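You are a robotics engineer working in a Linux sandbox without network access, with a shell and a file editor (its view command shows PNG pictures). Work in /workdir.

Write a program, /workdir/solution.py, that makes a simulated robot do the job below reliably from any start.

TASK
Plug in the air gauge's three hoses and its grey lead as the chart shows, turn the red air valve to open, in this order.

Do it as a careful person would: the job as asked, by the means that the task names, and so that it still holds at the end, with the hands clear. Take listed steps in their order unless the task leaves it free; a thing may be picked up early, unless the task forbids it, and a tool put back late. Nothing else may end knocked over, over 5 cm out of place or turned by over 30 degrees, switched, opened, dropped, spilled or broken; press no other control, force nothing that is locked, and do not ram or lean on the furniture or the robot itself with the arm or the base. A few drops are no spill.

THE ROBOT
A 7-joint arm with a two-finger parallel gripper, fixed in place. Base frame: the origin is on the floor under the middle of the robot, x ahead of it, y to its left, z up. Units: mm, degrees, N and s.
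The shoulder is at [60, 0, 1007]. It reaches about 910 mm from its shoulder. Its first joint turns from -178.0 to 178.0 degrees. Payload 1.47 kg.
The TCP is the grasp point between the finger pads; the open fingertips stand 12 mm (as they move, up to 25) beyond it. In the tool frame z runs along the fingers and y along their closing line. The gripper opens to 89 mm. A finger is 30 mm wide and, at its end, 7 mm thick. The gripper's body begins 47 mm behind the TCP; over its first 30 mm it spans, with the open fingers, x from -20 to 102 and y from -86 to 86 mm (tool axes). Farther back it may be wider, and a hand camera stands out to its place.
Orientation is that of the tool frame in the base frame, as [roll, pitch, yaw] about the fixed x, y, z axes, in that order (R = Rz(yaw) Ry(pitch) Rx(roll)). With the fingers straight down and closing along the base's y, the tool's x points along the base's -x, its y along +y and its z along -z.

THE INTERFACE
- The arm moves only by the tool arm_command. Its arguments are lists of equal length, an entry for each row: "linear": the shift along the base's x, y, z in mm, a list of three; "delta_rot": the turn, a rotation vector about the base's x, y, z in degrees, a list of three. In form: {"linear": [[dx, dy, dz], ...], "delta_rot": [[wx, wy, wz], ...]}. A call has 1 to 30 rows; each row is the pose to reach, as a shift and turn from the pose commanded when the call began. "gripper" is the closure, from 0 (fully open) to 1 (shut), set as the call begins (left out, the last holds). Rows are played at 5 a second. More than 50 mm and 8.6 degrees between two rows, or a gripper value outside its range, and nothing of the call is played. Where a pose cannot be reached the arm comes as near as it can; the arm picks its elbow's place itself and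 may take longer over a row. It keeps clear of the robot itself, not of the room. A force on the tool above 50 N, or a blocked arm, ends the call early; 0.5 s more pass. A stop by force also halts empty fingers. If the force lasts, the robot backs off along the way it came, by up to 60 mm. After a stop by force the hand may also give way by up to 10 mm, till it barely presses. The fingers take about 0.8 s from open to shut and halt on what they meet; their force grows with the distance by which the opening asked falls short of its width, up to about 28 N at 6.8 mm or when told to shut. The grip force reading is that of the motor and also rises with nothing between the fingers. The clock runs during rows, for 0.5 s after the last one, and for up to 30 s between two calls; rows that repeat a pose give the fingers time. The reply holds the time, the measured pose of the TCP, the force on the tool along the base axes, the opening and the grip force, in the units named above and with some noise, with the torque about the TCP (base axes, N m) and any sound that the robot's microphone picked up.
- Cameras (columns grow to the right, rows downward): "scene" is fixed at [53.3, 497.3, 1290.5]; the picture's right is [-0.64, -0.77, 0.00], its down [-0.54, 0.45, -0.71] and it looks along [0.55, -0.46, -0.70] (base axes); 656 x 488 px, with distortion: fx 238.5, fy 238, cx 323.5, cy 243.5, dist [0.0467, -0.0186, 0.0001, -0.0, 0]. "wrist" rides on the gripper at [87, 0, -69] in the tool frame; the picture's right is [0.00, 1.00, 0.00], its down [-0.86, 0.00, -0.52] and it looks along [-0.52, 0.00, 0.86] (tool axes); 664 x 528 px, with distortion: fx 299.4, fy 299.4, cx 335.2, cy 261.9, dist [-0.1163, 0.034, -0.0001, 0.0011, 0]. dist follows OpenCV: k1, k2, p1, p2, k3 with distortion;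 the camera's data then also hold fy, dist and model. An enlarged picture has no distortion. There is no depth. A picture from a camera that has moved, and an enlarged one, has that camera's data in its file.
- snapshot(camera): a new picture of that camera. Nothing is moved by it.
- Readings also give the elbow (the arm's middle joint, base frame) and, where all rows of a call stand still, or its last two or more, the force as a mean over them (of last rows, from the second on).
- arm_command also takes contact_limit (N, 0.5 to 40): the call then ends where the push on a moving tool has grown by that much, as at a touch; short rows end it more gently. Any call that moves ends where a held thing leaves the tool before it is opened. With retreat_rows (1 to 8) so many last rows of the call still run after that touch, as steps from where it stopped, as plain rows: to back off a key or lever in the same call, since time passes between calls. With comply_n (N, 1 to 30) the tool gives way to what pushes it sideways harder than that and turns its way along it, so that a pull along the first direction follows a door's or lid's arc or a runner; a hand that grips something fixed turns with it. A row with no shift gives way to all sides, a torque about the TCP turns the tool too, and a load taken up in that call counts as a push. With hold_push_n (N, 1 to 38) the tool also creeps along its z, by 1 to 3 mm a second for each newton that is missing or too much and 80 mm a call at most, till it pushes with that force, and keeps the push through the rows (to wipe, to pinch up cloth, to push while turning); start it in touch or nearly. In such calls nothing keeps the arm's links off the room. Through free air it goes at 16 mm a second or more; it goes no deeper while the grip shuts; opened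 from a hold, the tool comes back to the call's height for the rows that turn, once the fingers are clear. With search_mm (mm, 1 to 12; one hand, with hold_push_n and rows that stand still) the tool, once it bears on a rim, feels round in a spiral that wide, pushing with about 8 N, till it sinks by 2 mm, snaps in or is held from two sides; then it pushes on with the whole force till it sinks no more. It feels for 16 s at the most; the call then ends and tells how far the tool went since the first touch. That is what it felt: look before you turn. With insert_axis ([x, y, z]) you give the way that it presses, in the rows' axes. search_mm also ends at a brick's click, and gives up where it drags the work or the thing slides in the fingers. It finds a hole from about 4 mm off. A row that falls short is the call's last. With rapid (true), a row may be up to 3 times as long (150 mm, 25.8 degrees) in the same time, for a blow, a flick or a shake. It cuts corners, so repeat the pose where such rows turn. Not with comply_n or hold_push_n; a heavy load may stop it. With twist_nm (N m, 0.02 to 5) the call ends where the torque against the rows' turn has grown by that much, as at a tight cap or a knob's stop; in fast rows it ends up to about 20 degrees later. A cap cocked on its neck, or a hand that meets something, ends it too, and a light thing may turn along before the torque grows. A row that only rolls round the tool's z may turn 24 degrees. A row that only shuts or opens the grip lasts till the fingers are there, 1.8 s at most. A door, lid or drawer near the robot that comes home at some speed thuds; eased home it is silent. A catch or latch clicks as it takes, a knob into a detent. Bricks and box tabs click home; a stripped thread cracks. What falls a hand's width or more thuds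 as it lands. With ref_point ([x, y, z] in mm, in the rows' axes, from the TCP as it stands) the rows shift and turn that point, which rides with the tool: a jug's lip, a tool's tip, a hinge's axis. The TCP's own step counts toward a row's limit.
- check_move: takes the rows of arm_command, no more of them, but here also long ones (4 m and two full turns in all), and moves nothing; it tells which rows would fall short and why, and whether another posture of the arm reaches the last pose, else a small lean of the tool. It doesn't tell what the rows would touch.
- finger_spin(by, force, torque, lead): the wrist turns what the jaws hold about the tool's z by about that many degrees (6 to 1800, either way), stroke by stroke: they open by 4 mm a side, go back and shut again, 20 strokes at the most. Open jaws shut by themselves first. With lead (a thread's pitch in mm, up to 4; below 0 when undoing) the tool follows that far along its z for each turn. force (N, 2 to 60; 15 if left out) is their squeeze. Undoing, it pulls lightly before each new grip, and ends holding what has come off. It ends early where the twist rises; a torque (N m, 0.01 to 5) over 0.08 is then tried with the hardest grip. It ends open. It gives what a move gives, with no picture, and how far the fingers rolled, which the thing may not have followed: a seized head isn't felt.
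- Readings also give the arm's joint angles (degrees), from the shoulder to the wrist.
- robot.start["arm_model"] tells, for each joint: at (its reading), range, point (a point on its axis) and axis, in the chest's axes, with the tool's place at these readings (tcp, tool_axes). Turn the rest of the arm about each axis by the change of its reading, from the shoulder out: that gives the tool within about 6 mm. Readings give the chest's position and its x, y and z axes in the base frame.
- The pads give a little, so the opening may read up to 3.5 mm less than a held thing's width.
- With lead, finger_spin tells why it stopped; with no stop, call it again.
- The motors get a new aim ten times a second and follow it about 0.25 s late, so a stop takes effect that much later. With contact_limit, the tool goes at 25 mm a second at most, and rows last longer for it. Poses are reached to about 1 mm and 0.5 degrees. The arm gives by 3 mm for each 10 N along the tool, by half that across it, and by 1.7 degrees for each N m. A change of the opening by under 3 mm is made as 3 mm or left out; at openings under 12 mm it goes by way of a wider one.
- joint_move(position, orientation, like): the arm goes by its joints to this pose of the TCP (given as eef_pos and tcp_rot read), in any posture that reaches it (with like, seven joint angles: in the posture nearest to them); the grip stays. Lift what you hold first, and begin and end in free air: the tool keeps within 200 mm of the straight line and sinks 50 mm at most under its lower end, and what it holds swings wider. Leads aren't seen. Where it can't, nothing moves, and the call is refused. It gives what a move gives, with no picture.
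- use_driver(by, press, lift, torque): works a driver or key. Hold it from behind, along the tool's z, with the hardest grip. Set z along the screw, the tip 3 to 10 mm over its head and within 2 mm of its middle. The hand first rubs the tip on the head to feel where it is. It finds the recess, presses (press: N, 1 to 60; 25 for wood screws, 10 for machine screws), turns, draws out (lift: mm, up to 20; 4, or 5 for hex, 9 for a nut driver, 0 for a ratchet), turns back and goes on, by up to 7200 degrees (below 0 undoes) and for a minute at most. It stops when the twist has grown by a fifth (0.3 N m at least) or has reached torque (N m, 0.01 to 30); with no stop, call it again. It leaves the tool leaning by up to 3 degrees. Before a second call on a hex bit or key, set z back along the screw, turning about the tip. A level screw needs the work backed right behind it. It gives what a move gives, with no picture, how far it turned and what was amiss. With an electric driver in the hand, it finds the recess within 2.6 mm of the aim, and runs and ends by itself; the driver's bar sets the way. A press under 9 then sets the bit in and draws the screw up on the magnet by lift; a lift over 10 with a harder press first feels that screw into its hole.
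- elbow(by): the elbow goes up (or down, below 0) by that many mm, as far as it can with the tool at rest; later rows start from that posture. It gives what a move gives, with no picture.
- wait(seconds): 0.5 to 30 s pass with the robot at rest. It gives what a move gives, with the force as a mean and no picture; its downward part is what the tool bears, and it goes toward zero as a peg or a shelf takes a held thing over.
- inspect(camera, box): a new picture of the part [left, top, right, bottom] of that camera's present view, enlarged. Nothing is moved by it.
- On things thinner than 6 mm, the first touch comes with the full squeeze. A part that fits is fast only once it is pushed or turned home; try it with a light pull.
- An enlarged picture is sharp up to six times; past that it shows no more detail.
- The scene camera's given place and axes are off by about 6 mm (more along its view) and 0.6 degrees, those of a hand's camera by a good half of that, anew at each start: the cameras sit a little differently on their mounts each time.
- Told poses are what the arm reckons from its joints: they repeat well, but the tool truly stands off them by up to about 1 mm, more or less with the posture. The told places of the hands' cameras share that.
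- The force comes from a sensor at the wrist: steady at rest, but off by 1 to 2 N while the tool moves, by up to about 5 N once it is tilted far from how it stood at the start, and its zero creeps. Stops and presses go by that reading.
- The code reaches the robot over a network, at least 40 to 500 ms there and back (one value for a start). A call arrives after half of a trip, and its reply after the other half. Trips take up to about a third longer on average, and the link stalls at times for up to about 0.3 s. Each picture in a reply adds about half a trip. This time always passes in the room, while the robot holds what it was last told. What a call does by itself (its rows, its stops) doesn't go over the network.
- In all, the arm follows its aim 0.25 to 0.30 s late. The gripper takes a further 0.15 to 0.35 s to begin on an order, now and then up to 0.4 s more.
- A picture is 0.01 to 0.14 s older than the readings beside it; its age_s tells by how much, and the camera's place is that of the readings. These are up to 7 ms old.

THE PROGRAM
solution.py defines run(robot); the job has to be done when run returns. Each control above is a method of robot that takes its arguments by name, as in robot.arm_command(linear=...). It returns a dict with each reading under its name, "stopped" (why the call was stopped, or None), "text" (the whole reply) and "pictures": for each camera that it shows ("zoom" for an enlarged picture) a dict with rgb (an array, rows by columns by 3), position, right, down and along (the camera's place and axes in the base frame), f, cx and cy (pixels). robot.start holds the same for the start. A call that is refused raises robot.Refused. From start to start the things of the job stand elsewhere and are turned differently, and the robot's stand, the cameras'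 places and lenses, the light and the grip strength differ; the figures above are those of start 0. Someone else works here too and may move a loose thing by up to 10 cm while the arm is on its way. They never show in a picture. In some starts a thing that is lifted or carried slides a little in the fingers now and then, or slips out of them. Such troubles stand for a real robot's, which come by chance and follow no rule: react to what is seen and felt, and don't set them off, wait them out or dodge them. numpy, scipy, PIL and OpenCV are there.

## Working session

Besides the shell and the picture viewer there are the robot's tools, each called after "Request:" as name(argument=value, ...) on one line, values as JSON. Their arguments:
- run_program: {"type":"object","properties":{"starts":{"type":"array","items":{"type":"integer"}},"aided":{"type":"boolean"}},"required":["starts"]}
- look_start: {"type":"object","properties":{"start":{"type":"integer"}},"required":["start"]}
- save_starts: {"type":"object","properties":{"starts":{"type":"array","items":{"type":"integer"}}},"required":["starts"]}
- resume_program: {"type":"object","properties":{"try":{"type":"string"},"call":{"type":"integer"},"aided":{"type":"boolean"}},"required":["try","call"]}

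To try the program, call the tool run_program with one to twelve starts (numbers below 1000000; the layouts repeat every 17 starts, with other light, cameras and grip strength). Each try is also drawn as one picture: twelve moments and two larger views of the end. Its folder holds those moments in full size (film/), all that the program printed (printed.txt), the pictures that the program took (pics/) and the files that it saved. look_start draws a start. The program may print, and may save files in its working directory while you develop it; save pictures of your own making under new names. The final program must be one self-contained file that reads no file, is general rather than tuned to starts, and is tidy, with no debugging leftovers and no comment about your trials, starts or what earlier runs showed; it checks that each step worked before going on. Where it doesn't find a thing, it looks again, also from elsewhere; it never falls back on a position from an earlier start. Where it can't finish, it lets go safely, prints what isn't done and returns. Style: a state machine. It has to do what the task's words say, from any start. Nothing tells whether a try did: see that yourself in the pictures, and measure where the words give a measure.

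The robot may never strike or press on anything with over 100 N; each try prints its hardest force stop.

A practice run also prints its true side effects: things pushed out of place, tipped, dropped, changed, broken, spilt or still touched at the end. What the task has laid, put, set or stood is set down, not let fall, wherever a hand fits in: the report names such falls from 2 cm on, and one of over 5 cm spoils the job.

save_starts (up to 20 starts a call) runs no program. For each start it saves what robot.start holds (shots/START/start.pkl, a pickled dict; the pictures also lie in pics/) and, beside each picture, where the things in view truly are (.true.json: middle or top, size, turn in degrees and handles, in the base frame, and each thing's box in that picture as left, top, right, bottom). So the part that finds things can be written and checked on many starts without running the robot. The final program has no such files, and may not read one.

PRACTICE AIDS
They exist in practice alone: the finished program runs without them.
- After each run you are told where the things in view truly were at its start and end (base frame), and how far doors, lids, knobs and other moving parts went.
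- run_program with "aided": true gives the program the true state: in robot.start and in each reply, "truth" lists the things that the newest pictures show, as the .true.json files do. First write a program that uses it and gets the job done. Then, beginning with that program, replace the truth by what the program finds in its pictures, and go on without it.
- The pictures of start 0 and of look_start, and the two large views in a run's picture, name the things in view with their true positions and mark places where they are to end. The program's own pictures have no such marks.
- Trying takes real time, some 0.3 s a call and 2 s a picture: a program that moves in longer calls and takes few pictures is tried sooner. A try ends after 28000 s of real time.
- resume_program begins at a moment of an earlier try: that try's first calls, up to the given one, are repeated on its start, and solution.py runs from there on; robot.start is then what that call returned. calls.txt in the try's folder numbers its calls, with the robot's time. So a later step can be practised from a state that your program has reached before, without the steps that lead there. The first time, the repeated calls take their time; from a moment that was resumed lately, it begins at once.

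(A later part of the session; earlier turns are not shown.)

```bash
cd /workdir && cat dev/p4_plugs.py dev/p4z_inhand.py dev/p5_arm.py
```

```text
# ---------------------------------------------------------------- plugs and cords

COLOURS = ('blue', 'red', 'yellow', 'grey')
PLUG_AXIS = 7.35        # height of a lying plug's axis
PLUG_WIDTH = 16.4       # as the gripper reads it
PIN_TIP, BODY_FRONT, BODY_BACK, BOOT_BACK = 26.0, 12.0, -16.0, -26.0    # from the plug's middle
CORD_LENGTH = 420.0
CORD_STEP = 6.0


class Plug:
    """A loose plug: its middle, the way that its pin points and the run of its cord."""

    def __init__(self, colour, place, yaw, score):
        self.colour, self.place, self.yaw, self.score = colour, vec(*place[:2], PLUG_AXIS), yaw, score
        self.cord = np.zeros((0, 3))

    def at(self, along):
        return self.place + along * heading(self.yaw)


def tint(view, points):
    """Logarithm of the colour at the points."""
    return np.log(view.sample(view.rgb.astype(np.float32), points) + 5)


def cord_paints(shade):
    """How well each cell fits each cord's colour and the plugs' black boots, given
    the logarithm of its colour over that of the bare bench."""
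    red, green, blue = np.moveaxis(shade, -1, 0)
    cool, light = blue - red, shade.mean(-1)
    paints = {'blue': ramp(cool, 0.35, 0.8),
              'red': ramp(red - green, 0.3, 0.75),
              'yellow': ramp(green - blue, 0.3, 0.8) * (1 - ramp(red - green, 0.35, 0.6)),
              'boot': ramp(-shade.max(-1), 0.55, 1.0)}
    near_blue = cv2.dilate(ramp(cool, 0.3, 0.45), np.ones((5, 5), np.uint8))
    paints['grey'] = ramp(cool, 0.04, 0.11) * (1 - near_blue) * (1 - paints['boot']) * (1 - ramp(light, 0.0, 0.15))
    return paints


def body_corners(place, yaw, back=BODY_BACK, front=BODY_FRONT, radius=8.5):
    ring = np.radians(np.arange(0, 360, 60))
    corners = [(along, radius * math.cos(a), radius * math.sin(a)) for along in (back, front) for a in ring]
    return place + np.array(corners) @ turn('z', yaw).T


def seat(socket):
    """Middle of a plug that is home in this socket."""
    return vec(SOCKETS[socket], -BODY_FRONT, SOCKET_HEIGHT)


class BenchMap:
    """The bench top from above, pieced together from the nearest of some views."""

    def __init__(self, views, low, high, cell, plugged=()):
        self.low, self.cell = np.array(low, float), cell
        columns, rows = np.ceil((np.array(high) - self.low) / cell).astype(int)
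        plane = sheet((*low, PLUG_AXIS), (cell, 0, 0), (0, cell, 0), columns, rows)
        shade, nearest = np.zeros((rows, columns, 3), np.float32), np.full((rows, columns), np.inf)
        for view in views:
            free = unhidden(view)
            for x0, x1, y0, y1, top in BOXES:
                free[view.outline(grid((x0, x1), (y0, y1), (PLUG_AXIS, top)))] = 0
            for socket in plugged:
                free[view.outline(body_corners(seat(socket), 90, BOOT_BACK, radius=12))] = 0
            shown = view.sample(free, plane) > 0
            distance = np.where(shown, np.linalg.norm(plane - view.place, axis=-1), np.inf)
            if shown.any():
                own = tint(view, plane)
                own -= np.median(own[distance <= np.percentile(distance[shown], 40)], axis=0)
                better = distance < nearest
                shade[better], nearest[better] = own[better], distance[better]
        self.shown = np.isfinite(nearest)
        bare = (np.abs(shade[..., 2] - shade[..., 0]) < 0.07) & (np.abs(shade.mean(2)) < 0.5) & self.shown
        beyond = np.flatnonzero((bare.sum(1) < 0.35 * self.shown.sum(1)) & (plane[:, 0, 1] < -180))
        self.edge = plane[beyond.max(), 0, 1] if len(beyond) else low[1]
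        coarse = np.clip(cv2.resize(shade, None, fx=cell / 3, fy=cell / 3, interpolation=cv2.INTER_AREA), -0.5, 0.3)
        ground = cv2.medianBlur(np.uint8((coarse - coarse.mean(2, keepdims=True)) * 200 + 128.5), 21)
        ground = cv2.resize((ground.astype(np.float32) - 128) / 200, (columns, rows))
        self.shade = blur((shade - ground) * self.shown[..., None], 0.6 / cell)
        self.paints = {name: paint * self.shown for name, paint in cord_paints(self.shade).items()}

    def read(self, image, points):
        cells = (np.asarray(points)[..., :2] - self.low) / self.cell
        return ndimage.map_coordinates(image, [cells[..., 1], cells[..., 0]], order=1)

    def likeness(self, colour, poses):
        """How much each of the poses (x, y, yaw) looks like a plug of this colour."""
        cos, sin = np.cos(np.radians(poses[:, 2:])), np.sin(np.radians(poses[:, 2:]))

        def mean(paint, along, across):
            a, b = grid(along, across).T
            points = np.stack([poses[:, :1] + a * cos - b * sin, poses[:, 1:2] + a * sin + b * cos], -1)
            return self.read(self.paints[paint], points).mean(1)

        body = np.linspace(-12, 10, 7)
        return (0.55 * mean(colour, body, (-7, -3.5, 0, 3.5, 7)) + 0.35 * mean('boot', (-23, -21, -19), (-2, 0, 2))
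                + 0.1 * mean(colour, (-34, -30), (-1, 1)) - 0.25 * mean(colour, body, (-10.5, 10.5))
                - 0.15 * mean(colour, (14.5, 18), (-7, 7)) - 0.1 * mean(colour, (-22, -19), (-8, 8)))

    def plugs(self, colour):
        """What looks like a plug of this colour, the likeliest first."""
        blobs = disc_mean(self.paints[colour], 0, 8 / self.cell)
        found = []
        for _ in range(5):
            row, column = np.unravel_index(np.argmax(blobs), blobs.shape)
            if blobs[row, column] < 0.4:
                break
            cv2.circle(blobs, (int(column), int(row)), round(20 / self.cell), 0, -1)
            pose = vec(*(self.low + self.cell * vec(column, row)), 0)
            for shifts, turns in ((np.arange(-12, 13, 3), np.arange(-180, 180, 12)),
                                  (np.arange(-3, 3.1, 1), np.arange(-12, 13, 3)),
                                  (np.arange(-1, 1.1, 0.33), np.arange(-4, 4.1, 1))):
                poses = pose + grid(shifts, shifts, turns)
                scores = self.likeness(colour, poses)
                pose = poses[scores > scores.max() - 0.004].mean(0) if len(turns) < 20 else poses[np.argmax(scores)]
            found.append(Plug(colour, pose[:2], wrap(pose[2]), scores.max()))
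        distinct = []
        for plug in sorted(found, key=lambda p: -p.score):
            if plug.score > 0.45 and all(np.linalg.norm(plug.place - p.place) > 14 for p in distinct):
                plug.cord = self.trace(plug)
                distinct.append(plug)
        return distinct

    def trace(self, plug):
        """Points along a plug's cord, as far as it can be followed."""
        paint = blur(self.paints[plug.colour], 1.5 / self.cell)
        paths, ways, totals = plug.at(BOOT_BACK)[None, None, :2], vec(plug.yaw + 180), vec(0)
        best, best_total = paths[0], 0.0
        bends = vec(-24, -12, -5, 0, 5, 12, 24)
        for _ in range(round(CORD_LENGTH / CORD_STEP) - 1):
            new_ways = (ways[:, None] + bends).ravel()
            parents = np.repeat(np.arange(len(ways)), len(bends))
            ends = paths[parents, -1] + CORD_STEP * np.c_[np.cos(np.radians(new_ways)), np.sin(np.radians(new_ways))]
            gains = self.read(paint, ends) - 0.3 - np.tile((bends / 40) ** 2, len(ways))
            order = np.argsort(-(totals[parents] + gains))
            _, first = np.unique(np.round(np.c_[ends / 1.5, new_ways / 10][order]), axis=0, return_index=True)
            keep = order[np.sort(first)[:80]]
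            paths = np.concatenate([paths[parents[keep]], ends[keep, None]], 1)
            ways, totals = new_ways[keep], totals[parents[keep]] + gains[keep]
            if totals[0] > best_total:
                best, best_total = paths[0], totals[0]
            elif totals[0] < best_total - 3:
                break
        return np.c_[best, np.full(len(best), 2.5)]

# ---------------------------------------------------------------- the plug in the fingers

SHAPE = dict(R=8.5, c=0.9, cr=0.9, back=-16.0, pin=4.0, gpin=2.75, tip=26.0, tc=1.5, tr=1.3, b0=4.3, b1=3.3, bend=-26.0)


def plug_edges(colour, S=SHAPE):
    """Points on a plug's edges in its own axes, with the edges' directions and the normals
    of the faces that meet there; the last array marks those that roll with the hexagon."""
    ahead, edges = vec(1, 0, 0), []

    def out(degrees):
        return vec(0, math.cos(math.radians(degrees)), math.sin(math.radians(degrees)))

    def line(a, b, count, first, second, rolls):
        edges.extend((a + (b - a) * (k + 0.5) / count, b - a, first, second, rolls) for k in range(count))

    def arc(along, radius, degrees):
        edges.extend((along * ahead + radius * out(d), out(d + 90), UP, UP, False) for d in degrees)

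    for d in range(0, 360, 60):
        line((S['back'] + 3) * ahead + S['R'] * out(d), 10 * ahead + S['R'] * out(d), 8, out(d - 30), out(d + 30), True)
        for along, radius, count, normal in ((BODY_FRONT, S['R'] - S['cr'], 3, ahead),
                                             (BODY_FRONT - S['c'], S['R'], 3, out(d + 30)),
                                             (S['back'], S['R'] - S['cr'], 6, out(d + 30))):
            line(along * ahead + radius * out(d), along * ahead + radius * out(d + 60), count, normal, normal, True)
    pin = S['gpin'] if colour == 'grey' else S['pin']
    for d in (0, 180):
        line(14 * ahead + pin * out(d), 23 * ahead + pin * out(d), 7, UP, UP, False)
        line(-21 * ahead + (S['b0'] + S['b1']) / 2 * out(d), S['bend'] * ahead + S['b1'] * out(d), 3, UP, UP, False)
    arc(BODY_FRONT, pin, range(30, 151, 20))
    arc(S['tip'] - S['tc'], pin, range(30, 151, 20))
    arc(S['tip'], pin - S['tr'], range(230, 311, 20))
    arc(S['bend'], S['b1'], range(30, 151, 15))
    return [np.array(column) for column in zip(*edges)]


class EdgeFit:
    """Scores poses of a held plug by the edges in an enlarged wrist picture.  A pose is the
    middle in the tool's axes from the fingertips, the tool pitch at which the plug is level,
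    its skew and its roll."""

    def __init__(self, view, tip, axes, colour):
        self.view, self.tip, self.axes, self.edges = view, tip, axes, plug_edges(colour)
        self.image = np.log(view.rgb.astype(np.float32) + 12)
        self.eye = axes.T @ (view.place - tip)

    def sharpen(self, sigma):
        smooth = blur(self.image, sigma)
        du, dv = cv2.Sobel(smooth, -1, 1, 0) * sigma / 8, cv2.Sobel(smooth, -1, 0, 1) * sigma / 8
        tensor = np.stack([(du * du).sum(2), (du * dv).sum(2), (dv * dv).sum(2)], -1)
        size = 2 * round(1.5 * sigma) + 1
        strongest = blur(cv2.dilate(np.sqrt(tensor[..., 0] + tensor[..., 2]), np.ones((size, size), np.uint8)), sigma)
        self.tensor = tensor / (strongest[..., None] + 0.04) ** 2

    def scores(self, poses):
        points, ways, first, second, rolls = self.edges
        level = np.diag([1, -1, -1]) @ Rotation.from_euler('YZ', poses[:, 3:5], degrees=True).as_matrix()
        rolled = level @ Rotation.from_euler('x', poses[:, 5:], degrees=True).as_matrix()

        def placed(vectors):
            return np.where(rolls[:, None], vectors @ rolled.transpose(0, 2, 1), vectors @ level.transpose(0, 2, 1))

        offsets = placed(points)
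        at = poses[:, None, :3] + offsets
        sight = self.eye - at
        sight /= np.linalg.norm(sight, axis=-1, keepdims=True)
        shown = ramp(np.maximum((placed(first) * sight).sum(-1), (placed(second) * sight).sum(-1)), 0.0, 0.2)
        _, across, up = np.moveaxis(offsets @ level, -1, 0)
        shown *= 1 - rolls * (up < 0) * (1 - ramp(np.abs(across), 4, 5))
        pixels = self.view.project(self.tip + at @ self.axes.T)
        along = self.view.project(self.tip + (at + 0.01 * placed(ways)) @ self.axes.T) - pixels
        u, v = np.moveaxis(along / np.linalg.norm(along, axis=-1, keepdims=True), -1, 0)
        uu, uv, vv = (ndimage.map_coordinates(self.tensor[..., k], [pixels[..., 1], pixels[..., 0]], order=1)
                      for k in range(3))
        strength = np.sqrt(np.maximum(uu * v * v - 2 * uv * u * v + vv * u * u, 0))
        return (shown * strength).sum(1) / shown.sum(1)

    def best(self, guess):
        """The pose near the guess that fits best, and its score."""
        deeper = (guess[:3] - self.eye) / np.linalg.norm(guess[:3] - self.eye)
        moves = np.zeros((6, 6))
        moves[0, :3], moves[1, :3], moves[2, :3] = np.cross((0, 1, 0), deeper), deeper, (0, 1, 0)
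        moves[3:, 3:] = np.eye(3)
        self.sharpen(4.0)
        poses = guess + grid(np.arange(-9, 9.1, 1), (-4, 0, 4), (0,), np.arange(-12, 19, 5), (0,), (0, 15, 30, 45)) @ moves
        poses = poses[np.argsort(-self.scores(poses))[:6]]
        scatter = np.random.default_rng(0).normal(size=(12, 60, 6)) * (0.4, 1.5, 0.3, 2.5, 1.0, 5.0) @ moves
        for sigma, spread, keep in ((3.0, 1.0, 3), (2.0, 0.6, 1), (1.4, 0.3, 1)):
            self.sharpen(sigma)
            for k, steps in enumerate(scatter):
                trials = poses[:, None] + np.r_[steps, -steps] * spread * 0.92 ** k
                scores = self.scores(trials.reshape(-1, 6)).reshape(len(poses), -1)
                poses = np.take_along_axis(trials, np.argsort(-scores)[:, :10, None], 1).mean(1)
            poses = poses[np.argsort(-self.scores(poses))[:keep]]
        return poses[0], float(self.scores(poses)[0])

# ---------------------------------------------------------------- the arm

FINGERTIP = vec(0, 0, 25)       # tool frame, with the fingers nearly shut
CAMERA = vec(87, 0, -69)
FULL_OPENING = 89.0
TRAVEL_HEIGHT = 110.0


class Trouble(Exception):
    """A step did not do what it should."""


class Arm:
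    """The robot, spoken to in the bench frame.  A pose is the place of the point
    between the fingertips with the yaw, pitch and roll of attitude()."""

    def __init__(self, robot):
        self.robot, self.reading, self.heard = robot, robot.start, ''
        self.frame, self.mount = Frame(), np.zeros(6)
        self.rest_force = np.zeros(3)
        model = robot.start['arm_model']
        _, shoulder, _, elbow, _, wrist, flange = np.array(model['point'])
        self.shoulder_in_base = np.array(robot.start['chest position']) + shoulder @ robot.start['chest axes']
        self.stretch = np.linalg.norm(elbow - shoulder) + np.linalg.norm(wrist - elbow)
        self.hand_length = abs((model['tcp'] - wrist) @ model['axis'][6]) + FINGERTIP[2]
        self.wrist_offset = np.linalg.norm(np.cross(flange - wrist, model['axis'][6]))

    @property
    def shoulder(self):
        return self.frame.from_base(self.shoulder_in_base)

    @property
    def axes(self):
        return self.frame.axes.T @ Rotation.from_euler('xyz', self.reading['tcp_rot'], degrees=True).as_matrix()

    @property
    def tip(self):
        return self.frame.from_base(self.reading['eef_pos']) + self.axes @ FINGERTIP

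    @property
    def angles(self):
        yaw, roll, pitch = Rotation.from_matrix(self.axes @ np.diag([1, -1, -1])).as_euler('ZXY', degrees=True)
        return vec(self.unwind(yaw, self.tip), -pitch, roll)

    @property
    def opening(self):
        return self.reading['width']

    @property
    def force(self):
        """The force on the hand, over that at the last tare."""
        return self.frame.axes.T @ self.reading.get('mean force', self.reading['wrist_force']) - self.rest_force

    def spare_reach(self, tip, axes):
        """By how much the arm could still stretch at this pose."""
        span = tip - self.hand_length * axes[:, 2] - self.shoulder
        along = span @ axes[:, 2]
        return self.stretch - math.hypot(along, np.linalg.norm(span - along * axes[:, 2]) - self.wrist_offset)

    def unwind(self, yaw, place):
        """The same yaw, counted as the wrist's last joint has to reach it there."""
        outward = bearing(place - self.shoulder)
        return outward + wrap(yaw - outward)

    def note(self, reply):
        self.reading = reply
        self.heard += ' '.join(line for line in reply['text'].splitlines() if 'heard' in line)
        return reply

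    def rows(self, poses):
        tcp, axes = self.tip - self.axes @ FINGERTIP, self.axes
        turned = [(tip, attitude(*angles)) for tip, angles in poses]
        return {'linear': [(self.frame.axes @ (tip - to @ FINGERTIP - tcp)).tolist() for tip, to in turned],
                'delta_rot': [(self.frame.axes @ to_rotvec(to @ axes.T)).tolist() for _, to in turned]}

    def command(self, rows, opening=None, **options):
        if opening is not None:
            options['gripper'] = float(np.clip(1 - opening / FULL_OPENING, 0, 1))
        return self.note(self.robot.arm_command(**rows, **options))

    def follow(self, poses, step=42.0, opening=None, **options):
        """Pass through the poses in straight lines; true unless something stopped the arm."""
        path, (tip, angles) = [], (self.tip, self.angles)
        for to_tip, to_angles in poses:
            to_tip, to_angles = np.array(to_tip, float), np.array(to_angles, float)
            count = math.ceil(max(np.linalg.norm(to_tip - tip) / step, np.linalg.norm(to_angles - angles) / 7, 1))
            path += [(tip + (to_tip - tip) * k / count, angles + (to_angles - angles) * k / count)
                     for k in range(1, count + 1)]
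            tip, angles = to_tip, to_angles
        path.append(path[-1])
        while path:
            count = 1
            while count < min(len(path), 30) and np.linalg.norm(path[count][1] - self.angles) < 150:
                count += 1
            part, path = path[:count], path[count:]
            if self.command(self.rows(part), opening, **options)['stopped']:
                return False
            if path and np.linalg.norm(self.tip - part[-1][0]) > 6:
                return False
        return True

    def travel(self, tip, angles, opening=None, height=TRAVEL_HEIGHT):
        """Go to a pose over everything that is in front of the devices."""
        tip = np.array(tip, float)
        angles = vec(self.unwind(angles[0], tip), *angles[1:])
        poses = []
        if self.tip[2] < height - 5:
            poses.append((vec(*self.tip[:2], height), self.angles))
        if tip[2] < height:
            poses.append((vec(*tip[:2], height), angles))
        return self.follow(poses + [(tip, angles)], opening=opening) and np.linalg.norm(self.tip - tip) < 6

    def slide(self, shifts, opening=None, **options):
        """Move the arm's aim through these shifts from where it is now."""
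        linear = (np.array(shifts, float) @ self.frame.axes.T).tolist()
        return self.command({'linear': linear, 'delta_rot': [[0, 0, 0]] * len(linear)}, opening, **options)

    def nudge(self, shift=(0, 0, 0), rest=2, opening=None, **options):
        return self.slide([shift] * (1 + rest), opening, **options)

    def tare(self):
        if 'mean force' not in self.reading:
            self.nudge()
        self.rest_force = self.rest_force + self.force

    def settle(self, tip, angles, within=0.5):
        for _ in range(3):
            if np.linalg.norm(self.tip - tip) < within and np.abs(self.angles - angles).max() < 0.7:
                break
            self.follow([(tip, angles)])

    def twisted(self):
        joints = self.reading['joint angles']
        return abs(joints[2]) > 70 or abs(joints[4]) > 90 or joints[5] < 0

    def unfold(self, tip, angles):
        """Go to a pose by the joints, ending with the elbow up and the wrist unwound."""
        axes = attitude(*angles)
        place = self.frame.to_base(tip - axes @ FINGERTIP)
        outward = bearing(place - self.shoulder_in_base)
        self.note(self.robot.joint_move(
            position=place.tolist(),
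            orientation=Rotation.from_matrix(self.frame.axes @ axes).as_euler('xyz', degrees=True).tolist(),
            like=[outward, 0, 0, 100, 0, 90, wrap(outward - self.frame.yaw - angles[0])]))

    def picture(self, camera='wrist'):
        return dict(self.robot.snapshot(camera=camera)['pictures'][camera], opening=self.opening)

    def view(self, picture=None):
        return View(picture or self.picture(), self.frame, self.mount)

    def aim_camera(self, place, angles, opening=FULL_OPENING):
        return self.travel(place + attitude(*angles) @ (FINGERTIP - CAMERA), angles, opening)
```

```bash
cd /workdir && cat dev/p6_plan.py dev/p7_job.py
```

```text
# ---------------------------------------------------------------- planning grasps

def hand_points(opening):
    """Points on the hand's outside, in the tool's axes from between the fingertips."""
    parts = [grid(np.linspace(-16, 16, 5), (side * (opening / 2 + out),), (-height,))
             for side in (1, -1) for height, out in ((0, 7), (12, 14), (27, 14), (42, 14))]
    parts += [grid((-8, 0, 8), (side * (opening / 2 + out),), (-height,))
              for side in (1, -1) for height, out in ((45, 21), (52, 29), (58, 36), (63, 44), (68, 52), (78, 52))]
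    parts.append(grid(np.linspace(-22, 28, 5), np.linspace(-53, 53, 9), (-72, -100)))
    parts += [grid((x,), (-13, 0, 13), (-height,)) for x, height in ((96, 92), (108, 112), (75, 105), (50, 125))]
    parts.append(grid((-58, -40), (-18, 0, 18), (-105,)))
    return np.vstack(parts)


def clearance(points, plugged=()):
    """Distance of each point from the devices and the plugs that stand out of them."""
    boxes = np.vstack([BOXES] + [(SOCKETS[s] - 9, SOCKETS[s] + 9, -40, 0, SOCKET_HEIGHT + 9) for s in plugged])
    x, y, z = np.moveaxis(np.asarray(points, float)[..., None], -2, 0)
    gaps = np.stack([np.maximum(boxes[:, 0] - x, x - boxes[:, 1]),
                     np.maximum(boxes[:, 2] - y, y - boxes[:, 3]), z - boxes[:, 4]])
    return (np.linalg.norm(np.maximum(gaps, 0), axis=0) + np.minimum(gaps.max(0), 0)).min(-1)


def corner_drop(axes, opening):
    """How far the fingers' lowest corner lies under the point between their tips."""
    return 15 * abs(axes[2, 0]) + (opening / 2 + 7) * abs(axes[2, 1])


class Grasp:
    """A hold on a plug, or on its cord so far (arc) behind its boot, from the bench."""

    def __init__(self, plug, arc, point, angles, opening, clutter, cost):
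        self.plug, self.arc, self.point, self.angles = plug, arc, point, angles
        self.opening, self.clutter, self.cost = opening, clutter, cost
        self.axes = attitude(*angles)
        down = self.axes[:, 2]
        self.tip = point + down * (corner_drop(self.axes, opening) - point[2]) / down[2]


class Planner:
    """Chooses grasps and moves from a map of the bench top."""

    def __init__(self, arm, bench, plugged):
        self.arm, self.bench, self.plugged = arm, bench, plugged
        self.anything = np.max(list(bench.paints.values()), 0)
        self.others = {colour: np.max([bench.paints[c] for c in COLOURS if c != colour], 0) for colour in COLOURS}

    def clutter(self, colour, point, yaw, thickness, opening, aside=0.0):
        """Area in mm2 of whatever else lies under the fingers or between them."""
        along, across = grid(np.arange(-17, 18, 2), np.arange(-opening / 2 - 8, opening / 2 + 8.1, 1) + aside).T
        points = point + along[:, None] * heading(yaw) + across[:, None] * heading(yaw + 90)
        beside = np.abs(across) > thickness / 2 + 2.5
        weight = np.where(np.abs(across - aside) > opening / 2 - 1, 1.0, 0.5)
        found = np.where(beside, self.bench.read(self.anything, points), self.bench.read(self.others[colour], points))
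        return 2 * float((ramp(found, 0.3, 0.7) * weight).sum())

    def fits(self, grasp):
        outward = bearing(grasp.tip - self.arm.shoulder)
        return (abs(grasp.angles[0] - outward) < 152 and self.arm.spare_reach(grasp.tip, grasp.axes) > 10
                and clearance(grasp.tip + hand_points(grasp.opening) @ grasp.axes.T, self.plugged).min() > 3)

    def first_fitting(self, grasps):
        return next((g for g in sorted(grasps, key=lambda g: g.cost) if self.fits(g)), None)

    def body_grasps(self, plug, offsets, flips, pitches, rolls):
        for offset, opening, aside in itertools.product(offsets, (28, 23), (0, -3, 3)):
            if abs(aside) > opening / 2 - 10:
                continue
            clutter = self.clutter(plug.colour, plug.at(offset), plug.yaw, 17, opening, aside)
            point = plug.at(offset) + aside * heading(plug.yaw + 90)
            for flip, pitch, roll in itertools.product(flips, pitches, rolls):
                cost = (clutter / 10 + (28 - opening) / 10 + abs(aside) / 6 + abs(offset + 7) / 10
                        + abs(pitch - 9) / 6 + (roll / 9) ** 2)
                angles = vec(self.arm.unwind(plug.yaw + flip, point), pitch, roll)
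                yield Grasp(plug, 0, point, angles, opening, clutter, cost)

    def cord_grasps(self, plug, longest):
        for k in range(4, min(len(plug.cord) - 4, round(longest / CORD_STEP)), 2):
            point, yaw = plug.cord[k], bearing(plug.cord[k - 2] - plug.cord[k + 2])
            clutter = self.clutter(plug.colour, point, yaw, 7, 18)
            for flip, pitch, roll in itertools.product((0, 180), (0, 8), (0, -5, 5, -9, 9)):
                cost = 1 + clutter / 10 + k * CORD_STEP / 70 + pitch / 8 + (roll / 6) ** 2
                angles = vec(self.arm.unwind(yaw + flip, point), pitch, roll)
                yield Grasp(plug, k * CORD_STEP, point, angles, 18, clutter, cost)

    def grasp_to_plug_in(self, plug, tolerated=25):
        """A hold with the pin towards the camera and the fingers clear of the body's front."""
        grasps = self.body_grasps(plug, (-7, -10), (0,), (9, 14), (0, -5, 5, -9, 9, -13, 13))
        return self.first_fitting(g for g in grasps if g.clutter < tolerated)

    def grasp_to_shift(self, plug, avoid=(), longest=260):
        """Any hold by which a plug can be moved, away from the places where one has failed."""
        grasps = itertools.chain(self.body_grasps(plug, (-7, 3, 12), (0, 180), (0, 9, 18), (0, -9, 9, -16, 16)),
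                                 self.cord_grasps(plug, longest))
        return self.first_fitting(g for g in grasps if g.clutter < 150
                                  and all(np.linalg.norm(g.point - place) > 14 for place in avoid))

    def shift_for(self, grasp, anchor):
        """Shift and turn of the hand that leave the plug where it is easy to take.
        The anchor is where the cord's other end is plugged in, or None."""
        plug, arm = grasp.plug, self.arm
        steps = np.arange(-260, 261, 20)
        moves = grid(steps, steps[5:-5], (0, -20, 20, -40, 40, -70, 70))
        shifts, turns = np.c_[moves[:, :2], np.zeros(len(moves))], moves[:, 2]

        def ways(degrees):
            return np.c_[np.cos(np.radians(degrees)), np.sin(np.radians(degrees)), np.zeros(len(degrees))]

        hands, lever = grasp.point + shifts, plug.place - grasp.point
        length, pointing = np.linalg.norm(lever[:2]), bearing(lever) if grasp.arc else plug.yaw
        stiff = float(np.interp(grasp.arc, (50, 110, 260), (1, 0.85, 0.45)))
        rigid = hands + length * ways(pointing + turns)
        trailing = plug.place - hands
        trailing = hands + trailing * length / np.maximum(np.linalg.norm(trailing, axis=1), 1)[:, None]
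        places, yaws = stiff * rigid + (1 - stiff) * trailing, plug.yaw + stiff * turns
        tails = hands - 90 * ways(pointing + turns)

        def over(x, limit, scale):
            return np.maximum(x - limit, 0) / scale

        crowd = blur(self.others[plug.colour], 9 / self.bench.cell)
        outward = np.degrees(np.arctan2(*(places - arm.shoulder).T[1::-1]))
        cost = np.linalg.norm(shifts, axis=1) / 150 + np.abs(turns) / 70
        cost += sum(self.bench.read(crowd, places + along * ways(yaws)) for along in (-25, -7, 12)) * 8
        cost += over(-clearance(places, self.plugged), -95, 8) + over(places[:, 1], -60, 40)
        cost += over(np.linalg.norm((places - arm.shoulder)[:, :2], axis=1), arm.stretch + 30, 8)
        cost += over(-np.linalg.norm((places - arm.shoulder)[:, :2], axis=1), -290, 10)
        cost += over(np.abs(wrap(yaws - outward)), 130, 5)
        cost += over(np.abs(grasp.angles[0] + turns - np.degrees(np.arctan2(*(hands - arm.shoulder).T[1::-1]))), 150, 1)
        for points, margin in ((places, 45), (hands, 35), (tails, 10)):
            cost += over(self.bench.edge + margin - points[:, 1], 0, 4)
        cost += over(-clearance(hands, self.plugged), -min(75, clearance(grasp.point, self.plugged)), 1)
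        cost += over(-clearance(tails, ()), -15, 10)
        cost += over(np.linalg.norm((hands - arm.shoulder)[:, :2], axis=1), arm.stretch + 60, 1)
        cost += over(-np.linalg.norm(places - plug.place, axis=1), -35, 3)
        if anchor is not None:
            cost += over(np.linalg.norm(hands - anchor, axis=1), max(
                CORD_LENGTH - grasp.arc - 40, np.linalg.norm(grasp.point - anchor)), 2)
        best = np.argmin(cost)
        return shifts[best], turns[best]

# ---------------------------------------------------------------- the job

SURVEY_POSES = [((40, -140, 215), (180, 22, -18)), ((140, -100, 215), (90, 24, 0)), ((120, -140, 215), (0, 20, 14)),
                ((480, -140, 215), (0, 22, 18)), ((500, -150, 215), (90, 42, 0)), ((330, -130, 215), (90, 34, 0)),
                ((330, -140, 215), (160, 15, -18))]
LOOK_POSES = [((x, -115, 340), (90, 16, 0)) for x in (-40, 270, 580)]
CARRY_HEIGHT = 55.0
LANE = -85.0            # y at which a carried plug clears those that are plugged in
PIN_LENGTH = PIN_TIP - BODY_FRONT


class Job:
    """The state machine: each state is a method that returns the next one."""

    def __init__(self, robot):
        self.arm = Arm(robot)
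        self.wiring = {}                # colour: its two sockets, from left to right
        self.plugged = {}               # socket: colour
        self.setbacks = {name: 0 for name in SOCKETS}
        self.bad_holds = []
        self.survey_pictures, self.touches = [], []
        self.bench, self.loose = None, {}
        self.plug = self.socket = self.grasp = self.held = None
        self.valve_open, self.rounds = False, 0

    def run(self):
        state = self.find_bench
        while state:
            try:
                state = state()
            except Trouble as trouble:
                print(f'{state.__name__}: {trouble}')
                state = self.recover

    # ------------------------------------------------------------ getting the lie of things

    def find_bench(self):
        self.arm.frame, quality = find_row(list(self.arm.robot.start['pictures'].values()))
        return self.survey

    def survey(self):
        arm = self.arm
        arm.unfold(vec(200, -160, 220), (90, 10, 0))
        for place, angles in SURVEY_POSES:
            arm.aim_camera(vec(*place), angles)
            self.survey_pictures.append(arm.picture())
        for slack in (30, 6):
            arm.frame, arm.mount, sightings = fit_bench(self.survey_pictures, arm.frame, arm.mount, slack)
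        self.wiring = {'blue': ('supply OUT', 'readout AIR'), 'red': ('ring gauge IN', 'readout A'),
                       'yellow': ('readout B', 'bore gauge IN'), 'grey': ('readout KEY', 'palm button IN')}
        return self.look

    def look(self):
        arm, views = self.arm, []
        self.rounds += 1
        if self.rounds > 40:
            return None
        for place, angles in LOOK_POSES[::1 if arm.tip[0] < 270 else -1]:
            arm.aim_camera(vec(*place), angles)
            if arm.twisted():
                arm.unfold(arm.tip, arm.angles)
            views.append(arm.view())
        self.bench = BenchMap(views, (-380, -300), (920, 110), 1.25, self.plugged)
        self.loose = {}
        for colour, sockets in self.wiring.items():
            empty = [socket for socket in sockets if socket not in self.plugged]
            plugs = [p for p in self.bench.plugs(colour) if len(p.cord) > 5][:len(empty)]
            plugs.sort(key=lambda p: p.place[0])
            if len(plugs) < len(empty) and plugs and plugs[0].cord[-1, 0] < plugs[0].place[0]:
                empty = empty[1:]
            self.loose.update(zip(empty, plugs))
        return self.choose

    # ------------------------------------------------------------ deciding

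    def partner(self, socket):
        return next(other for pair in self.wiring.values() if socket in pair for other in pair if other != socket)

    def rank(self, socket, takeable):
        """Low for the plugs to see to first: those that the loops of others would come to cover."""
        plug, other = self.loose[socket], self.partner(socket)
        rank = min(-plug.place[1], 200) / 400 + 0.7 * self.setbacks[socket]
        rank += 0 if -60 < plug.place[0] < 520 else 1
        rank += 0.5 if other not in self.plugged and not socket.startswith('readout') else 0
        rank += 0.3 if not takeable and plug.place[1] < -60 else 0
        rank += 3 if plug.colour == 'grey' and other in self.plugged else 0
        return rank

    def choose(self):
        if len(self.plugged) == len(SOCKETS):
            return self.turn_valve
        planner = Planner(self.arm, self.bench, self.plugged)
        direct = {socket: planner.grasp_to_plug_in(plug) for socket, plug in self.loose.items()}
        queue = sorted(self.loose, key=lambda socket: self.rank(socket, direct[socket]))
        while queue:
            self.socket = queue.pop(0)
            self.plug, other = self.loose[self.socket], self.partner(self.socket)
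            self.grasp = direct[self.socket]
            if self.grasp:
                return self.pick
            self.grasp = planner.grasp_to_shift(self.plug, self.bad_holds)
            if self.grasp:
                return self.shift
            queue.sort(key=lambda socket: socket != other)
        return self.look

    # ------------------------------------------------------------ taking and moving plugs

    def look_closely(self):
        """A map of the planned hold's surroundings, from straight above it."""
        arm, grasp = self.arm, self.grasp
        angles = vec(grasp.angles[0], 12, grasp.angles[2] / 2)
        axes = attitude(*angles)
        camera = vec(*grasp.point[:2], 205)
        while clearance(camera + (FINGERTIP - CAMERA + hand_points(30)) @ axes.T).min() < 12:
            camera[2] += 10
        if not arm.aim_camera(camera, angles, grasp.opening):
            if np.linalg.norm(arm.tip - camera - axes @ (FINGERTIP - CAMERA)) > 60:
                raise Trouble('cannot get over the plug')
        return BenchMap([arm.view()], grasp.point[:2] - 110, grasp.point[:2] + 110, 0.7, self.plugged)

    def find_again(self, close):
        found = [p for p in close.plugs(self.plug.colour) if np.linalg.norm(p.place - self.plug.place) < 30]
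        if not found:
            raise Trouble(f'the {self.plug.colour} plug is no longer where it was')
        return found[0]

    def close_on(self, grasp):
        """Come down on the bench round a plug or cord and shut the fingers.
        Gives the height of what the fingers met."""
        arm = self.arm
        above = grasp.tip + 9 * UP
        if not arm.follow([(grasp.tip + 60 * UP, grasp.angles), (grasp.tip + 24 * UP, grasp.angles)],
                          opening=grasp.opening):
            raise Trouble('stopped on the way down')
        arm.settle(grasp.tip + 24 * UP, grasp.angles, within=1.0)
        if np.linalg.norm(arm.tip - grasp.tip - 24 * UP) > 3 or np.abs(arm.angles - grasp.angles).max() > 3:
            self.bad_holds.append(grasp.point)
            raise Trouble('cannot reach the hold')
        arm.tare()
        aside = (grasp.tip - arm.tip) * (1, 1, 0)
        shifts = [aside - depth * UP for depth in (*np.arange(4, 17, 4), *np.arange(17.5, 29, 1.5))]
        arm.slide(shifts, contact_limit=3.0)
        level = arm.tip[2] - corner_drop(arm.axes, grasp.opening)
        if level > 7:
            self.bad_holds.append(grasp.point)
            raise Trouble('the fingers came down on something')
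        arm.nudge(rest=4, opening=0)
        return level

    def pick(self):
        arm = self.arm
        close = self.look_closely()
        self.plug = self.find_again(close)
        self.grasp = Planner(arm, close, self.plugged).grasp_to_plug_in(self.plug, tolerated=45)
        if not self.grasp:
            self.bad_holds.append(self.plug.at(-7))
            raise Trouble('no clear hold on the plug')
        level = self.close_on(self.grasp)
        if abs(arm.opening - PLUG_WIDTH) > 2.2:
            raise Trouble(f'the fingers shut to {arm.opening:.1f} mm')
        self.level = level
        middle = vec(*self.plug.place[:2], PLUG_AXIS + (level if level < 2.5 else 1.0))
        self.held = arm.axes.T @ (middle - arm.tip) * (1, 0, 1)
        self.held_pitch = arm.angles[1]
        self.first_sight = arm.robot.inspect(camera='wrist', box=[255, 225, 415, 385])
        return self.carry

    def hold_at(self, middle, roll):
        """The pose that has the held plug's middle there, level and pointing at the devices."""
        angles = vec(90, self.held_pitch, roll)
        return middle - attitude(*angles) @ self.held, angles

    def carry(self):
        arm, home = self.arm, seat(self.socket)

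        def spare(roll):
            tip, angles = self.hold_at(home + (0, 6, 0), roll)
            return arm.spare_reach(tip, attitude(*angles))

        self.roll = next((roll for roll in (0, -5, -10, -15, -20) if spare(roll) > 22), -25)
        waiting = home - (0, PIN_LENGTH + 9, 0)
        over, angles = self.hold_at(vec(*waiting[:2], CARRY_HEIGHT), self.roll)
        lifted = vec(*arm.tip[:2], over[2])
        path = [(lifted, arm.angles), (vec(lifted[0], min(lifted[1], LANE), over[2]), arm.angles),
                (vec(over[0], LANE, over[2]), angles), (over, angles), self.hold_at(waiting, self.roll)]
        if not arm.follow(path, step=25) or abs(arm.opening - PLUG_WIDTH) > 2.5:
            raise Trouble('lost the plug on the way')
        arm.settle(*path[-1])
        arm.robot.inspect(camera='wrist', box=[255, 225, 415, 385])
        return self.insert

    def depth(self):
        """How far the held plug's pin is in the socket."""
        return (self.arm.tip + self.arm.axes @ self.held)[1] + PIN_TIP

    def insert(self):
        arm, inward = self.arm, vec(0, 1, 0)
        arm.tare()
        arm.heard = ''
        aside = (self.hold_at(seat(self.socket), self.roll)[0] - arm.tip) * (1, 0, 1)
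        arm.slide([aside + inward * y for y in np.linspace(3, 8 - self.depth(), 9)], contact_limit=7.0)
        if self.depth() < 4:
            arm.nudge(rest=3, hold_push_n=10, search_mm=6, insert_axis=(arm.frame.axes @ inward).tolist())
        arm.nudge()
        if self.depth() < 4:
            raise Trouble('the pin did not find the socket')
        for _ in range(16):
            push = -arm.force[1]
            if 'snap' in arm.heard or push > 27:
                break
            arm.nudge(0.3 * arm.force * (1, 0, 1) + inward * (2.5 if push < 10 else 1.8))
        self.ease()
        start = self.depth()
        for _ in range(8):
            arm.nudge(0.3 * arm.force * (1, 0, 1) - inward * 0.9)
            if arm.force[1] > 4.5 or start - self.depth() > 3:
                break
        fast = arm.force[1] > 4.5
        if not fast:
            raise Trouble('the plug did not take')
        self.ease()
        self.plugged[self.socket] = self.plug.colour
        return self.let_go

    def ease(self):
        """Give way till the hand presses on nothing."""
        for _ in range(4):
            if np.linalg.norm(self.arm.force) < 2.5:
                break
            self.arm.nudge(0.4 * self.arm.force)

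    def let_go(self):
        arm = self.arm
        arm.nudge(rest=3, opening=arm.opening + 12)
        arm.follow([(arm.tip - 20 * arm.axes[:, 2], arm.angles), (vec(*arm.tip[:2], TRAVEL_HEIGHT), arm.angles)])
        self.held = None
        return self.look

    def shift(self):
        arm, grasp = self.arm, self.grasp
        other = self.partner(self.socket)
        anchor = seat(other) - (0, 26, 0) if other in self.plugged else None
        move, turning = Planner(arm, self.bench, self.plugged).shift_for(grasp, anchor)
        close = self.look_closely()
        paint = close.paints[self.plug.colour]
        across = np.arange(-9, 9.1, 0.5)[:, None] * heading(grasp.angles[0] + 90)
        profile = sum(close.read(paint, grasp.point + across + along * heading(grasp.angles[0])) for along in (-8, 0, 8))
        if profile.max() < 1:
            raise Trouble(f'the {self.plug.colour} cord is no longer where it was')
        if grasp.arc:
            grasp.tip = grasp.tip + profile @ across / profile.sum()
        self.close_on(grasp)
        if arm.opening < 2:
            self.bad_holds.append(grasp.point)
            raise Trouble('the fingers shut on nothing')
        start, angles = arm.tip, vec(arm.angles[0] + turning, *arm.angles[1:])
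        arm.follow([(start + 14 * UP, arm.angles), (start + move + 14 * UP, angles), (start + move + 2 * UP, angles)],
                   step=18)
        return self.let_go

    def recover(self):
        """Put down what is held and draw back."""
        arm = self.arm
        if self.socket:
            self.setbacks[self.socket] += 1
        if self.held is not None:
            if self.depth() > -12:
                arm.follow([(arm.tip - (0, 12 + self.depth(), 0), arm.angles)], step=5)
            angles = vec(90, self.held_pitch, 0)
            spot = vec(arm.tip[0], -120, corner_drop(attitude(*angles), 17) + 2)
            arm.follow([(vec(*spot[:2], CARRY_HEIGHT), angles), (spot, angles)], step=20)
        return self.let_go

    # ------------------------------------------------------------ the valve

    def turn_valve(self):
        arm = self.arm
        start, end = vec(45, 15, 0), vec(137, 15, 0)
        tip = vec(*VALVE[:2], 81)
        arm.aim_camera(vec(0, 85, 270), (90, 25, 0), 40)
        arm.picture()
        arm.follow([(tip + 50 * UP, start), (tip, start)], opening=40)
        arm.tare()
        arm.nudge(rest=5, opening=0)
        arm.follow([(tip, start + (end - start) * k / 20) for k in range(1, 21)], twist_nm=0.8)
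        arm.nudge(rest=4, opening=40)
        arm.follow([(tip + 50 * UP, arm.angles)])
        arm.aim_camera(vec(0, 85, 270), (90, 25, 0), 40)
        arm.picture()
        arm.aim_camera(*map(np.array, LOOK_POSES[1]))
        arm.picture()
        return None


def run(robot):
    Job(robot).run()
```

```bash
cd /workdir && cat dev/dbg.py dev/x_full.py dev/build.sh dev/ins.py dev/maps.py dev/inhand_data.py dev/t_hand.py dev/mont.py
```

```text
def draw_map(M, plugs=(), scale=1.0):
    im=np.clip(np.exp(M.shade)*170,0,255).astype(np.uint8)[...,::-1].copy(); im[~M.shown]=60
    k=M.cell*scale; im=cv2.resize(im,None,fx=k,fy=k,interpolation=cv2.INTER_LINEAR)
    px=lambda p: tuple(int(round(v)) for v in ((np.array(p[:2])-M.low)/M.cell+0.5)*k-0.5)
    for p in plugs:
        n=heading(p.yaw+90)*10
        cv2.polylines(im,[np.array([px(p.at(12)+n),px(p.at(26)),px(p.at(12)-n),px(p.at(-16)-n),px(p.at(-16)+n)])],True,(255,0,255),1)
        for c in p.cord[::2]: cv2.circle(im,px(c),1,(0,0,0),-1)
    im=im[::-1].copy()
    for p in plugs:
        x,y=px(p.place); cv2.putText(im,'%s%.2f'%(p.colour[0],p.score),(x-15,im.shape[0]-y-14),0,0.4,(120,0,120),1)
    return im

import pickle
_LOG=open('log.txt','w'); _DATA=[]
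def _w(*a): print(*a,file=_LOG,flush=True)
class _Spy:
    def __init__(s,robot): s._r=robot; s.start=robot.start; s.Refused=robot.Refused; s.job=None; s.n=0; s.truth=robot.start.get('truth'); s.state=''
    def __getattr__(s,name):
        f=getattr(s._r,name)
        def call(**k):
            r=f(**k); s.n+=1
            if r.get('pictures'):
                s.truth=r.get('truth'); j=s.job; a=j.arm
                info=dict(n=s.n,state=s.state,truth=s.truth,frame=(a.frame.origin,a.frame.yaw),mount=a.mount,tip=a.tip,axes=a.axes,opening=a.opening,held=j.held,socket=j.socket,colour=j.plug.colour if j.plug else None,plugged=dict(j.plugged))
                _DATA.append(info); pickle.dump(_DATA,open('data.pkl','wb'))
                if s.truth and j.held is not None:
                    m=a.tip+a.axes@j.held
                    T=[t for t in s.truth if 'plug' in t['name'] and j.plug.colour in t['name']]
                    if T:
                        t=min(T,key=lambda t:np.linalg.norm(a.frame.from_base(t['centre'])-m)); e=a.frame.from_base(t['centre'])-m
                        _w('   #%d in-hand truth-est (along,left,up)'%s.n,np.round(e@turn('z',a.angles[0]),1),'tilt',t.get('tilt'),'yaw',round(wrap(2*(t.get('yaw',0)+90-a.frame.yaw-a.angles[0]))/2))
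            return r
        return call
def _f(x,n=1): return '['+' '.join(('%.'+str(n)+'f')%v for v in x)+']'
_note=Arm.note
def _note2(self,reply):
    r=_note(self,reply); j=self.robot.job
    ex=[l[:70] for l in reply['text'].splitlines() if 'short' in l or 'heard' in l]
    _w('  #%d t%.0f'%(self.robot.n,reply['t']),_f(self.tip),_f(self.angles),'F',_f(self.force),'w',self.opening,('d %.1f'%j.depth() if j and j.held is not None and j.depth()>-12 else ''),'J',_f([reply['joint angles'][i] for i in (2,4,5,6)],0),(reply['stopped'] or '')[:150],*ex)
    return r
Arm.note=_note2
def _wrapstate(name):
    f=getattr(Job,name)
    def g(self):
        spy=self.arm.robot; spy.state=name; gr=self.grasp
        _w('==',name,*([self.socket,self.plug.colour,_f(self.plug.place[:2],0),round(self.plug.yaw),'arc',gr.arc,_f(gr.angles,0),'open',gr.opening,'clutter',round(gr.clutter)] if name in('pick','shift','carry') else []))
        try: r=f(self)
        except Trouble as e: _w('!! TROUBLE',name,e); raise
        if name=='look' and self.bench is not None:
            im=draw_map(self.bench,self.loose.values(),0.5); cv2.putText(im,'#%d'%spy.n,(4,14),0,0.5,(255,255,255),1)
            for s,c in self.plugged.items(): cv2.circle(im,(int((SOCKETS[s]+380)*.5),48),4,{'blue':(255,80,0),'red':(0,0,255),'yellow':(0,220,255),'grey':(200,200,200)}[c],-1)
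            cv2.imwrite('map%02d.png'%self.rounds,im); _w('   edge',self.bench.edge,{s:(_f(p.place[:2],0),round(p.yaw),round(p.score,2)) for s,p in self.loose.items()})
        return r
    g.__name__=name; setattr(Job,name,g)
for _n in 'find_bench survey read_chart look choose pick carry insert let_go shift recover turn_valve check_valve reseat park'.split():
    if hasattr(Job,_n): _wrapstate(_n)
def run(robot):
    spy=_Spy(robot); job=Job(spy); spy.job=job
    if 'RESUME' in globals(): RESUME(job)
    else: job.run()
#!/bin/bash
# usage: build.sh [tail.py ...]
cd /workdir/dev; cat p[0-9]*.py > lib.py; cat lib.py "$@" > ../solution.py
import sys,re
for d in sys.argv[1:]:
    L=open(d+'/log.txt').read().split('\n'); print(d)
    idx=[i for i,l in enumerate(L) if l.startswith('== carry')]
    for i in idx:
        j=next((k for k in range(i+1,len(L)) if L[k].startswith(('== let_go','== recover'))),len(L)); B=L[i:j]
        pre=[l for l in L[i-3:i] if 'in-hand' in l]; post=[l for l in B if 'in-hand' in l]
        g=lambda l: re.sub(r'.*up\) ','',l[-1]).replace('tilt ','t').replace('yaw ','y') if l else ''
        w0=[re.search(r' w ([\d.]+)',l).group(1) for l in L[i-3:i] if ' w ' in l]
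        k=next((k for k,l in enumerate(B) if l.startswith('== insert')),None)
        res=next((l[18:] for l in B if 'TROUBLE' in l),'OK')
        s=''
        if k is not None:
            R=[re.search(r'\[(.*?)\] \[(.*?)\] F \[(.*?)\] w ([\d.]+) (?:d ([-\d.]+))?',l) for l in B[k+1:] if l.startswith('  #')]
            R=[([float(x) for x in m.group(1).split()],[float(x) for x in m.group(2).split()],[float(x) for x in m.group(3).split()],m.group(4),m.group(5)) for m in R]
            top=min(R,key=lambda r:r[2][1])
            s='w%s d1 %s %s max F%s ang%s d%s dx%.1f dz%.1f %s'%(R[0][3],R[1][4],'SRCH' if any('sank' in l or 'search' in l or 'felt' in l for l in B) else '',top[2],top[1],top[4],top[0][0]-R[0][0][0],top[0][2]-R[0][0][2],'snap' if any('snap' in l for l in B) else '')
        h=B[0].split()
        print(' ',re.search(r'#\d+',B[1]).group(0),re.sub(r'== carry | arc 0| open.*','',B[0]).replace('readout ','').replace('gauge ',''),'w',w0[-1] if w0 else '',g(pre),'>',g(post),s,res[:22])
import sys,glob,cv2,numpy as np
ims=[cv2.imread(f) for d in sys.argv[1:] for f in sorted(glob.glob(d+'/map*.png'))]
while len(ims)%3: ims.append(ims[0]*0)
cv2.imwrite('/tmp/m.png',np.vstack([np.hstack(ims[i:i+3]) for i in range(0,len(ims),3)]))
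import sys; sys.path.insert(0,'/workdir/dev')
from lib import *
import cam,pickle,glob,os
def samples(runs):
    out=[]
    for d in runs:
        D=pickle.load(open(d+'/data.pkl','rb')); Z=sorted(glob.glob(d+'/pics/*.png'),key=lambda f:int(os.path.basename(f).split('_')[0]))[2:]
        assert abs(len(Z)-len(D))<=0,(len(Z),len(D))
        for f,i in zip(Z,D):
            if 'zoom' in f and i['held'] is not None:
                fr=Frame(*i['frame']); m=i['tip']+i['axes']@i['held']
                T=[t for t in i['truth'] if 'plug' in t['name'] and i['colour'] in t['name']]
                if T: out.append(dict(i,file=f,fr=fr,t=min(T,key=lambda t:np.linalg.norm(fr.from_base(t['centre'])-m))))
    return out
if __name__=='__main__':
    S=samples(sorted(glob.glob('/workdir/runs/013*'))); print(len(S))
    pick=[(7,76),(7,81),(7,122),(7,127),(7,176),(7,181),(1,388),(1,30),(1,277),(1,183),(7,446),(1,503)]
    ims=[]
    for s,n in pick:
        x=min((x for x in S if 'start%d/'%s in x['file']),key=lambda x:abs(x['n']-n))
        im=cv2.imread(x['file']); im=cv2.resize(im,(480,480),interpolation=cv2.INTER_AREA)[:,80:400].copy(); cv2.putText(im,'%d/%d w%.1f t%s'%(s,x['n'],x['opening'],x['t']['tilt']),(4,14),0,0.5,(255,0,255),1); ims.append(im)
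    print(cv2.imread(x['file']).shape)
    cv2.imwrite('/tmp/m.png',np.vstack([np.hstack(ims[:6]),np.hstack(ims[6:])]))
import sys; sys.path.insert(0,'/workdir/dev')
from inhand_data import *
import time
def setup(x):
    v=View(cam.load(x['file']),x['fr'],x['mount']); E=EdgeFit(v,x['tip'],x['axes'],x['colour'])
    pitch=math.degrees(math.asin(x['axes'][2,0]))
    tm=x['axes'].T@(x['fr'].from_base(x['t']['centre'])-x['tip'])
    return E,np.r_[x['held'],pitch,0,0],tm,pitch
def draw(E,p):
    im=E.view.rgb[...,::-1].copy(); pts,_,f1,f2,rolls=E.edges
    L=np.diag([1,-1,-1])@Rotation.from_euler('YZ',p[3:5],degrees=True).as_matrix(); R=L@turn('x',p[5])
    for q,r,a,b in zip(pts,rolls,f1,f2):
        M=R if r else L; at=p[:3]+M@q
        if max((M@a)@(E.eye-at),(M@b)@(E.eye-at))>0: cv2.circle(im,tuple(np.round(E.view.project(E.tip+E.axes@at)*8).astype(int)),10,(255,0,255),-1,cv2.LINE_AA,3)
    return im
if __name__=='__main__':
    S=samples(sorted(glob.glob('/workdir/runs/013*'))); ims=[]
    for s,n in [(7,76),(7,81),(7,122),(7,176),(1,30),(1,181),(7,442),(1,503),(3,47),(6,76),(6,221),(3,176),(6,162),(3,90)]:
        x=min((x for x in S if 'start%d/'%s in x['file']),key=lambda x:abs(x['n']-n))
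        E,g,tm,pitch=setup(x); t=time.time(); p,sc=E.best(g)
        print(s,x['n'],x['colour'],np.round(p,1),round(sc,2),'truth',np.round(tm,1),round(pitch+90-x['t']['tilt'],1),'t',round(time.time()-t,1))
        ims.append(draw(E,p)[:,200:470])
    cv2.imwrite('/tmp/m.png',np.vstack([np.hstack(ims[:7]),np.hstack(ims[7:14])]))
import sys,cv2,numpy as np
def mont(fs,out,cols=3,w=660,h=525,label=True):
    ims=[]
    for f in fs:
        im=cv2.imread(f) if isinstance(f,str) else f
        s=min(w/im.shape[1],h/im.shape[0]); im=cv2.resize(im,None,fx=s,fy=s,interpolation=cv2.INTER_AREA if s<1 else cv2.INTER_CUBIC)
        c=np.zeros((h,w,3),np.uint8); c[:min(h,im.shape[0]),:min(w,im.shape[1])]=im[:h,:w]
        if label and isinstance(f,str): cv2.putText(c,f.split('/')[-1][:-4],(4,14),0,0.5,(255,0,255),1)
        ims.append(c)
    while len(ims)%cols: ims.append(ims[0]*0)
    cv2.imwrite(out,np.vstack([np.hstack(ims[i:i+cols]) for i in range(0,len(ims),cols)]))
if __name__=='__main__':
    cols=int(sys.argv[1]); w=int(sys.argv[2]); mont(sys.argv[3:],'/tmp/m.png',cols,w,int(w*0.795))
```

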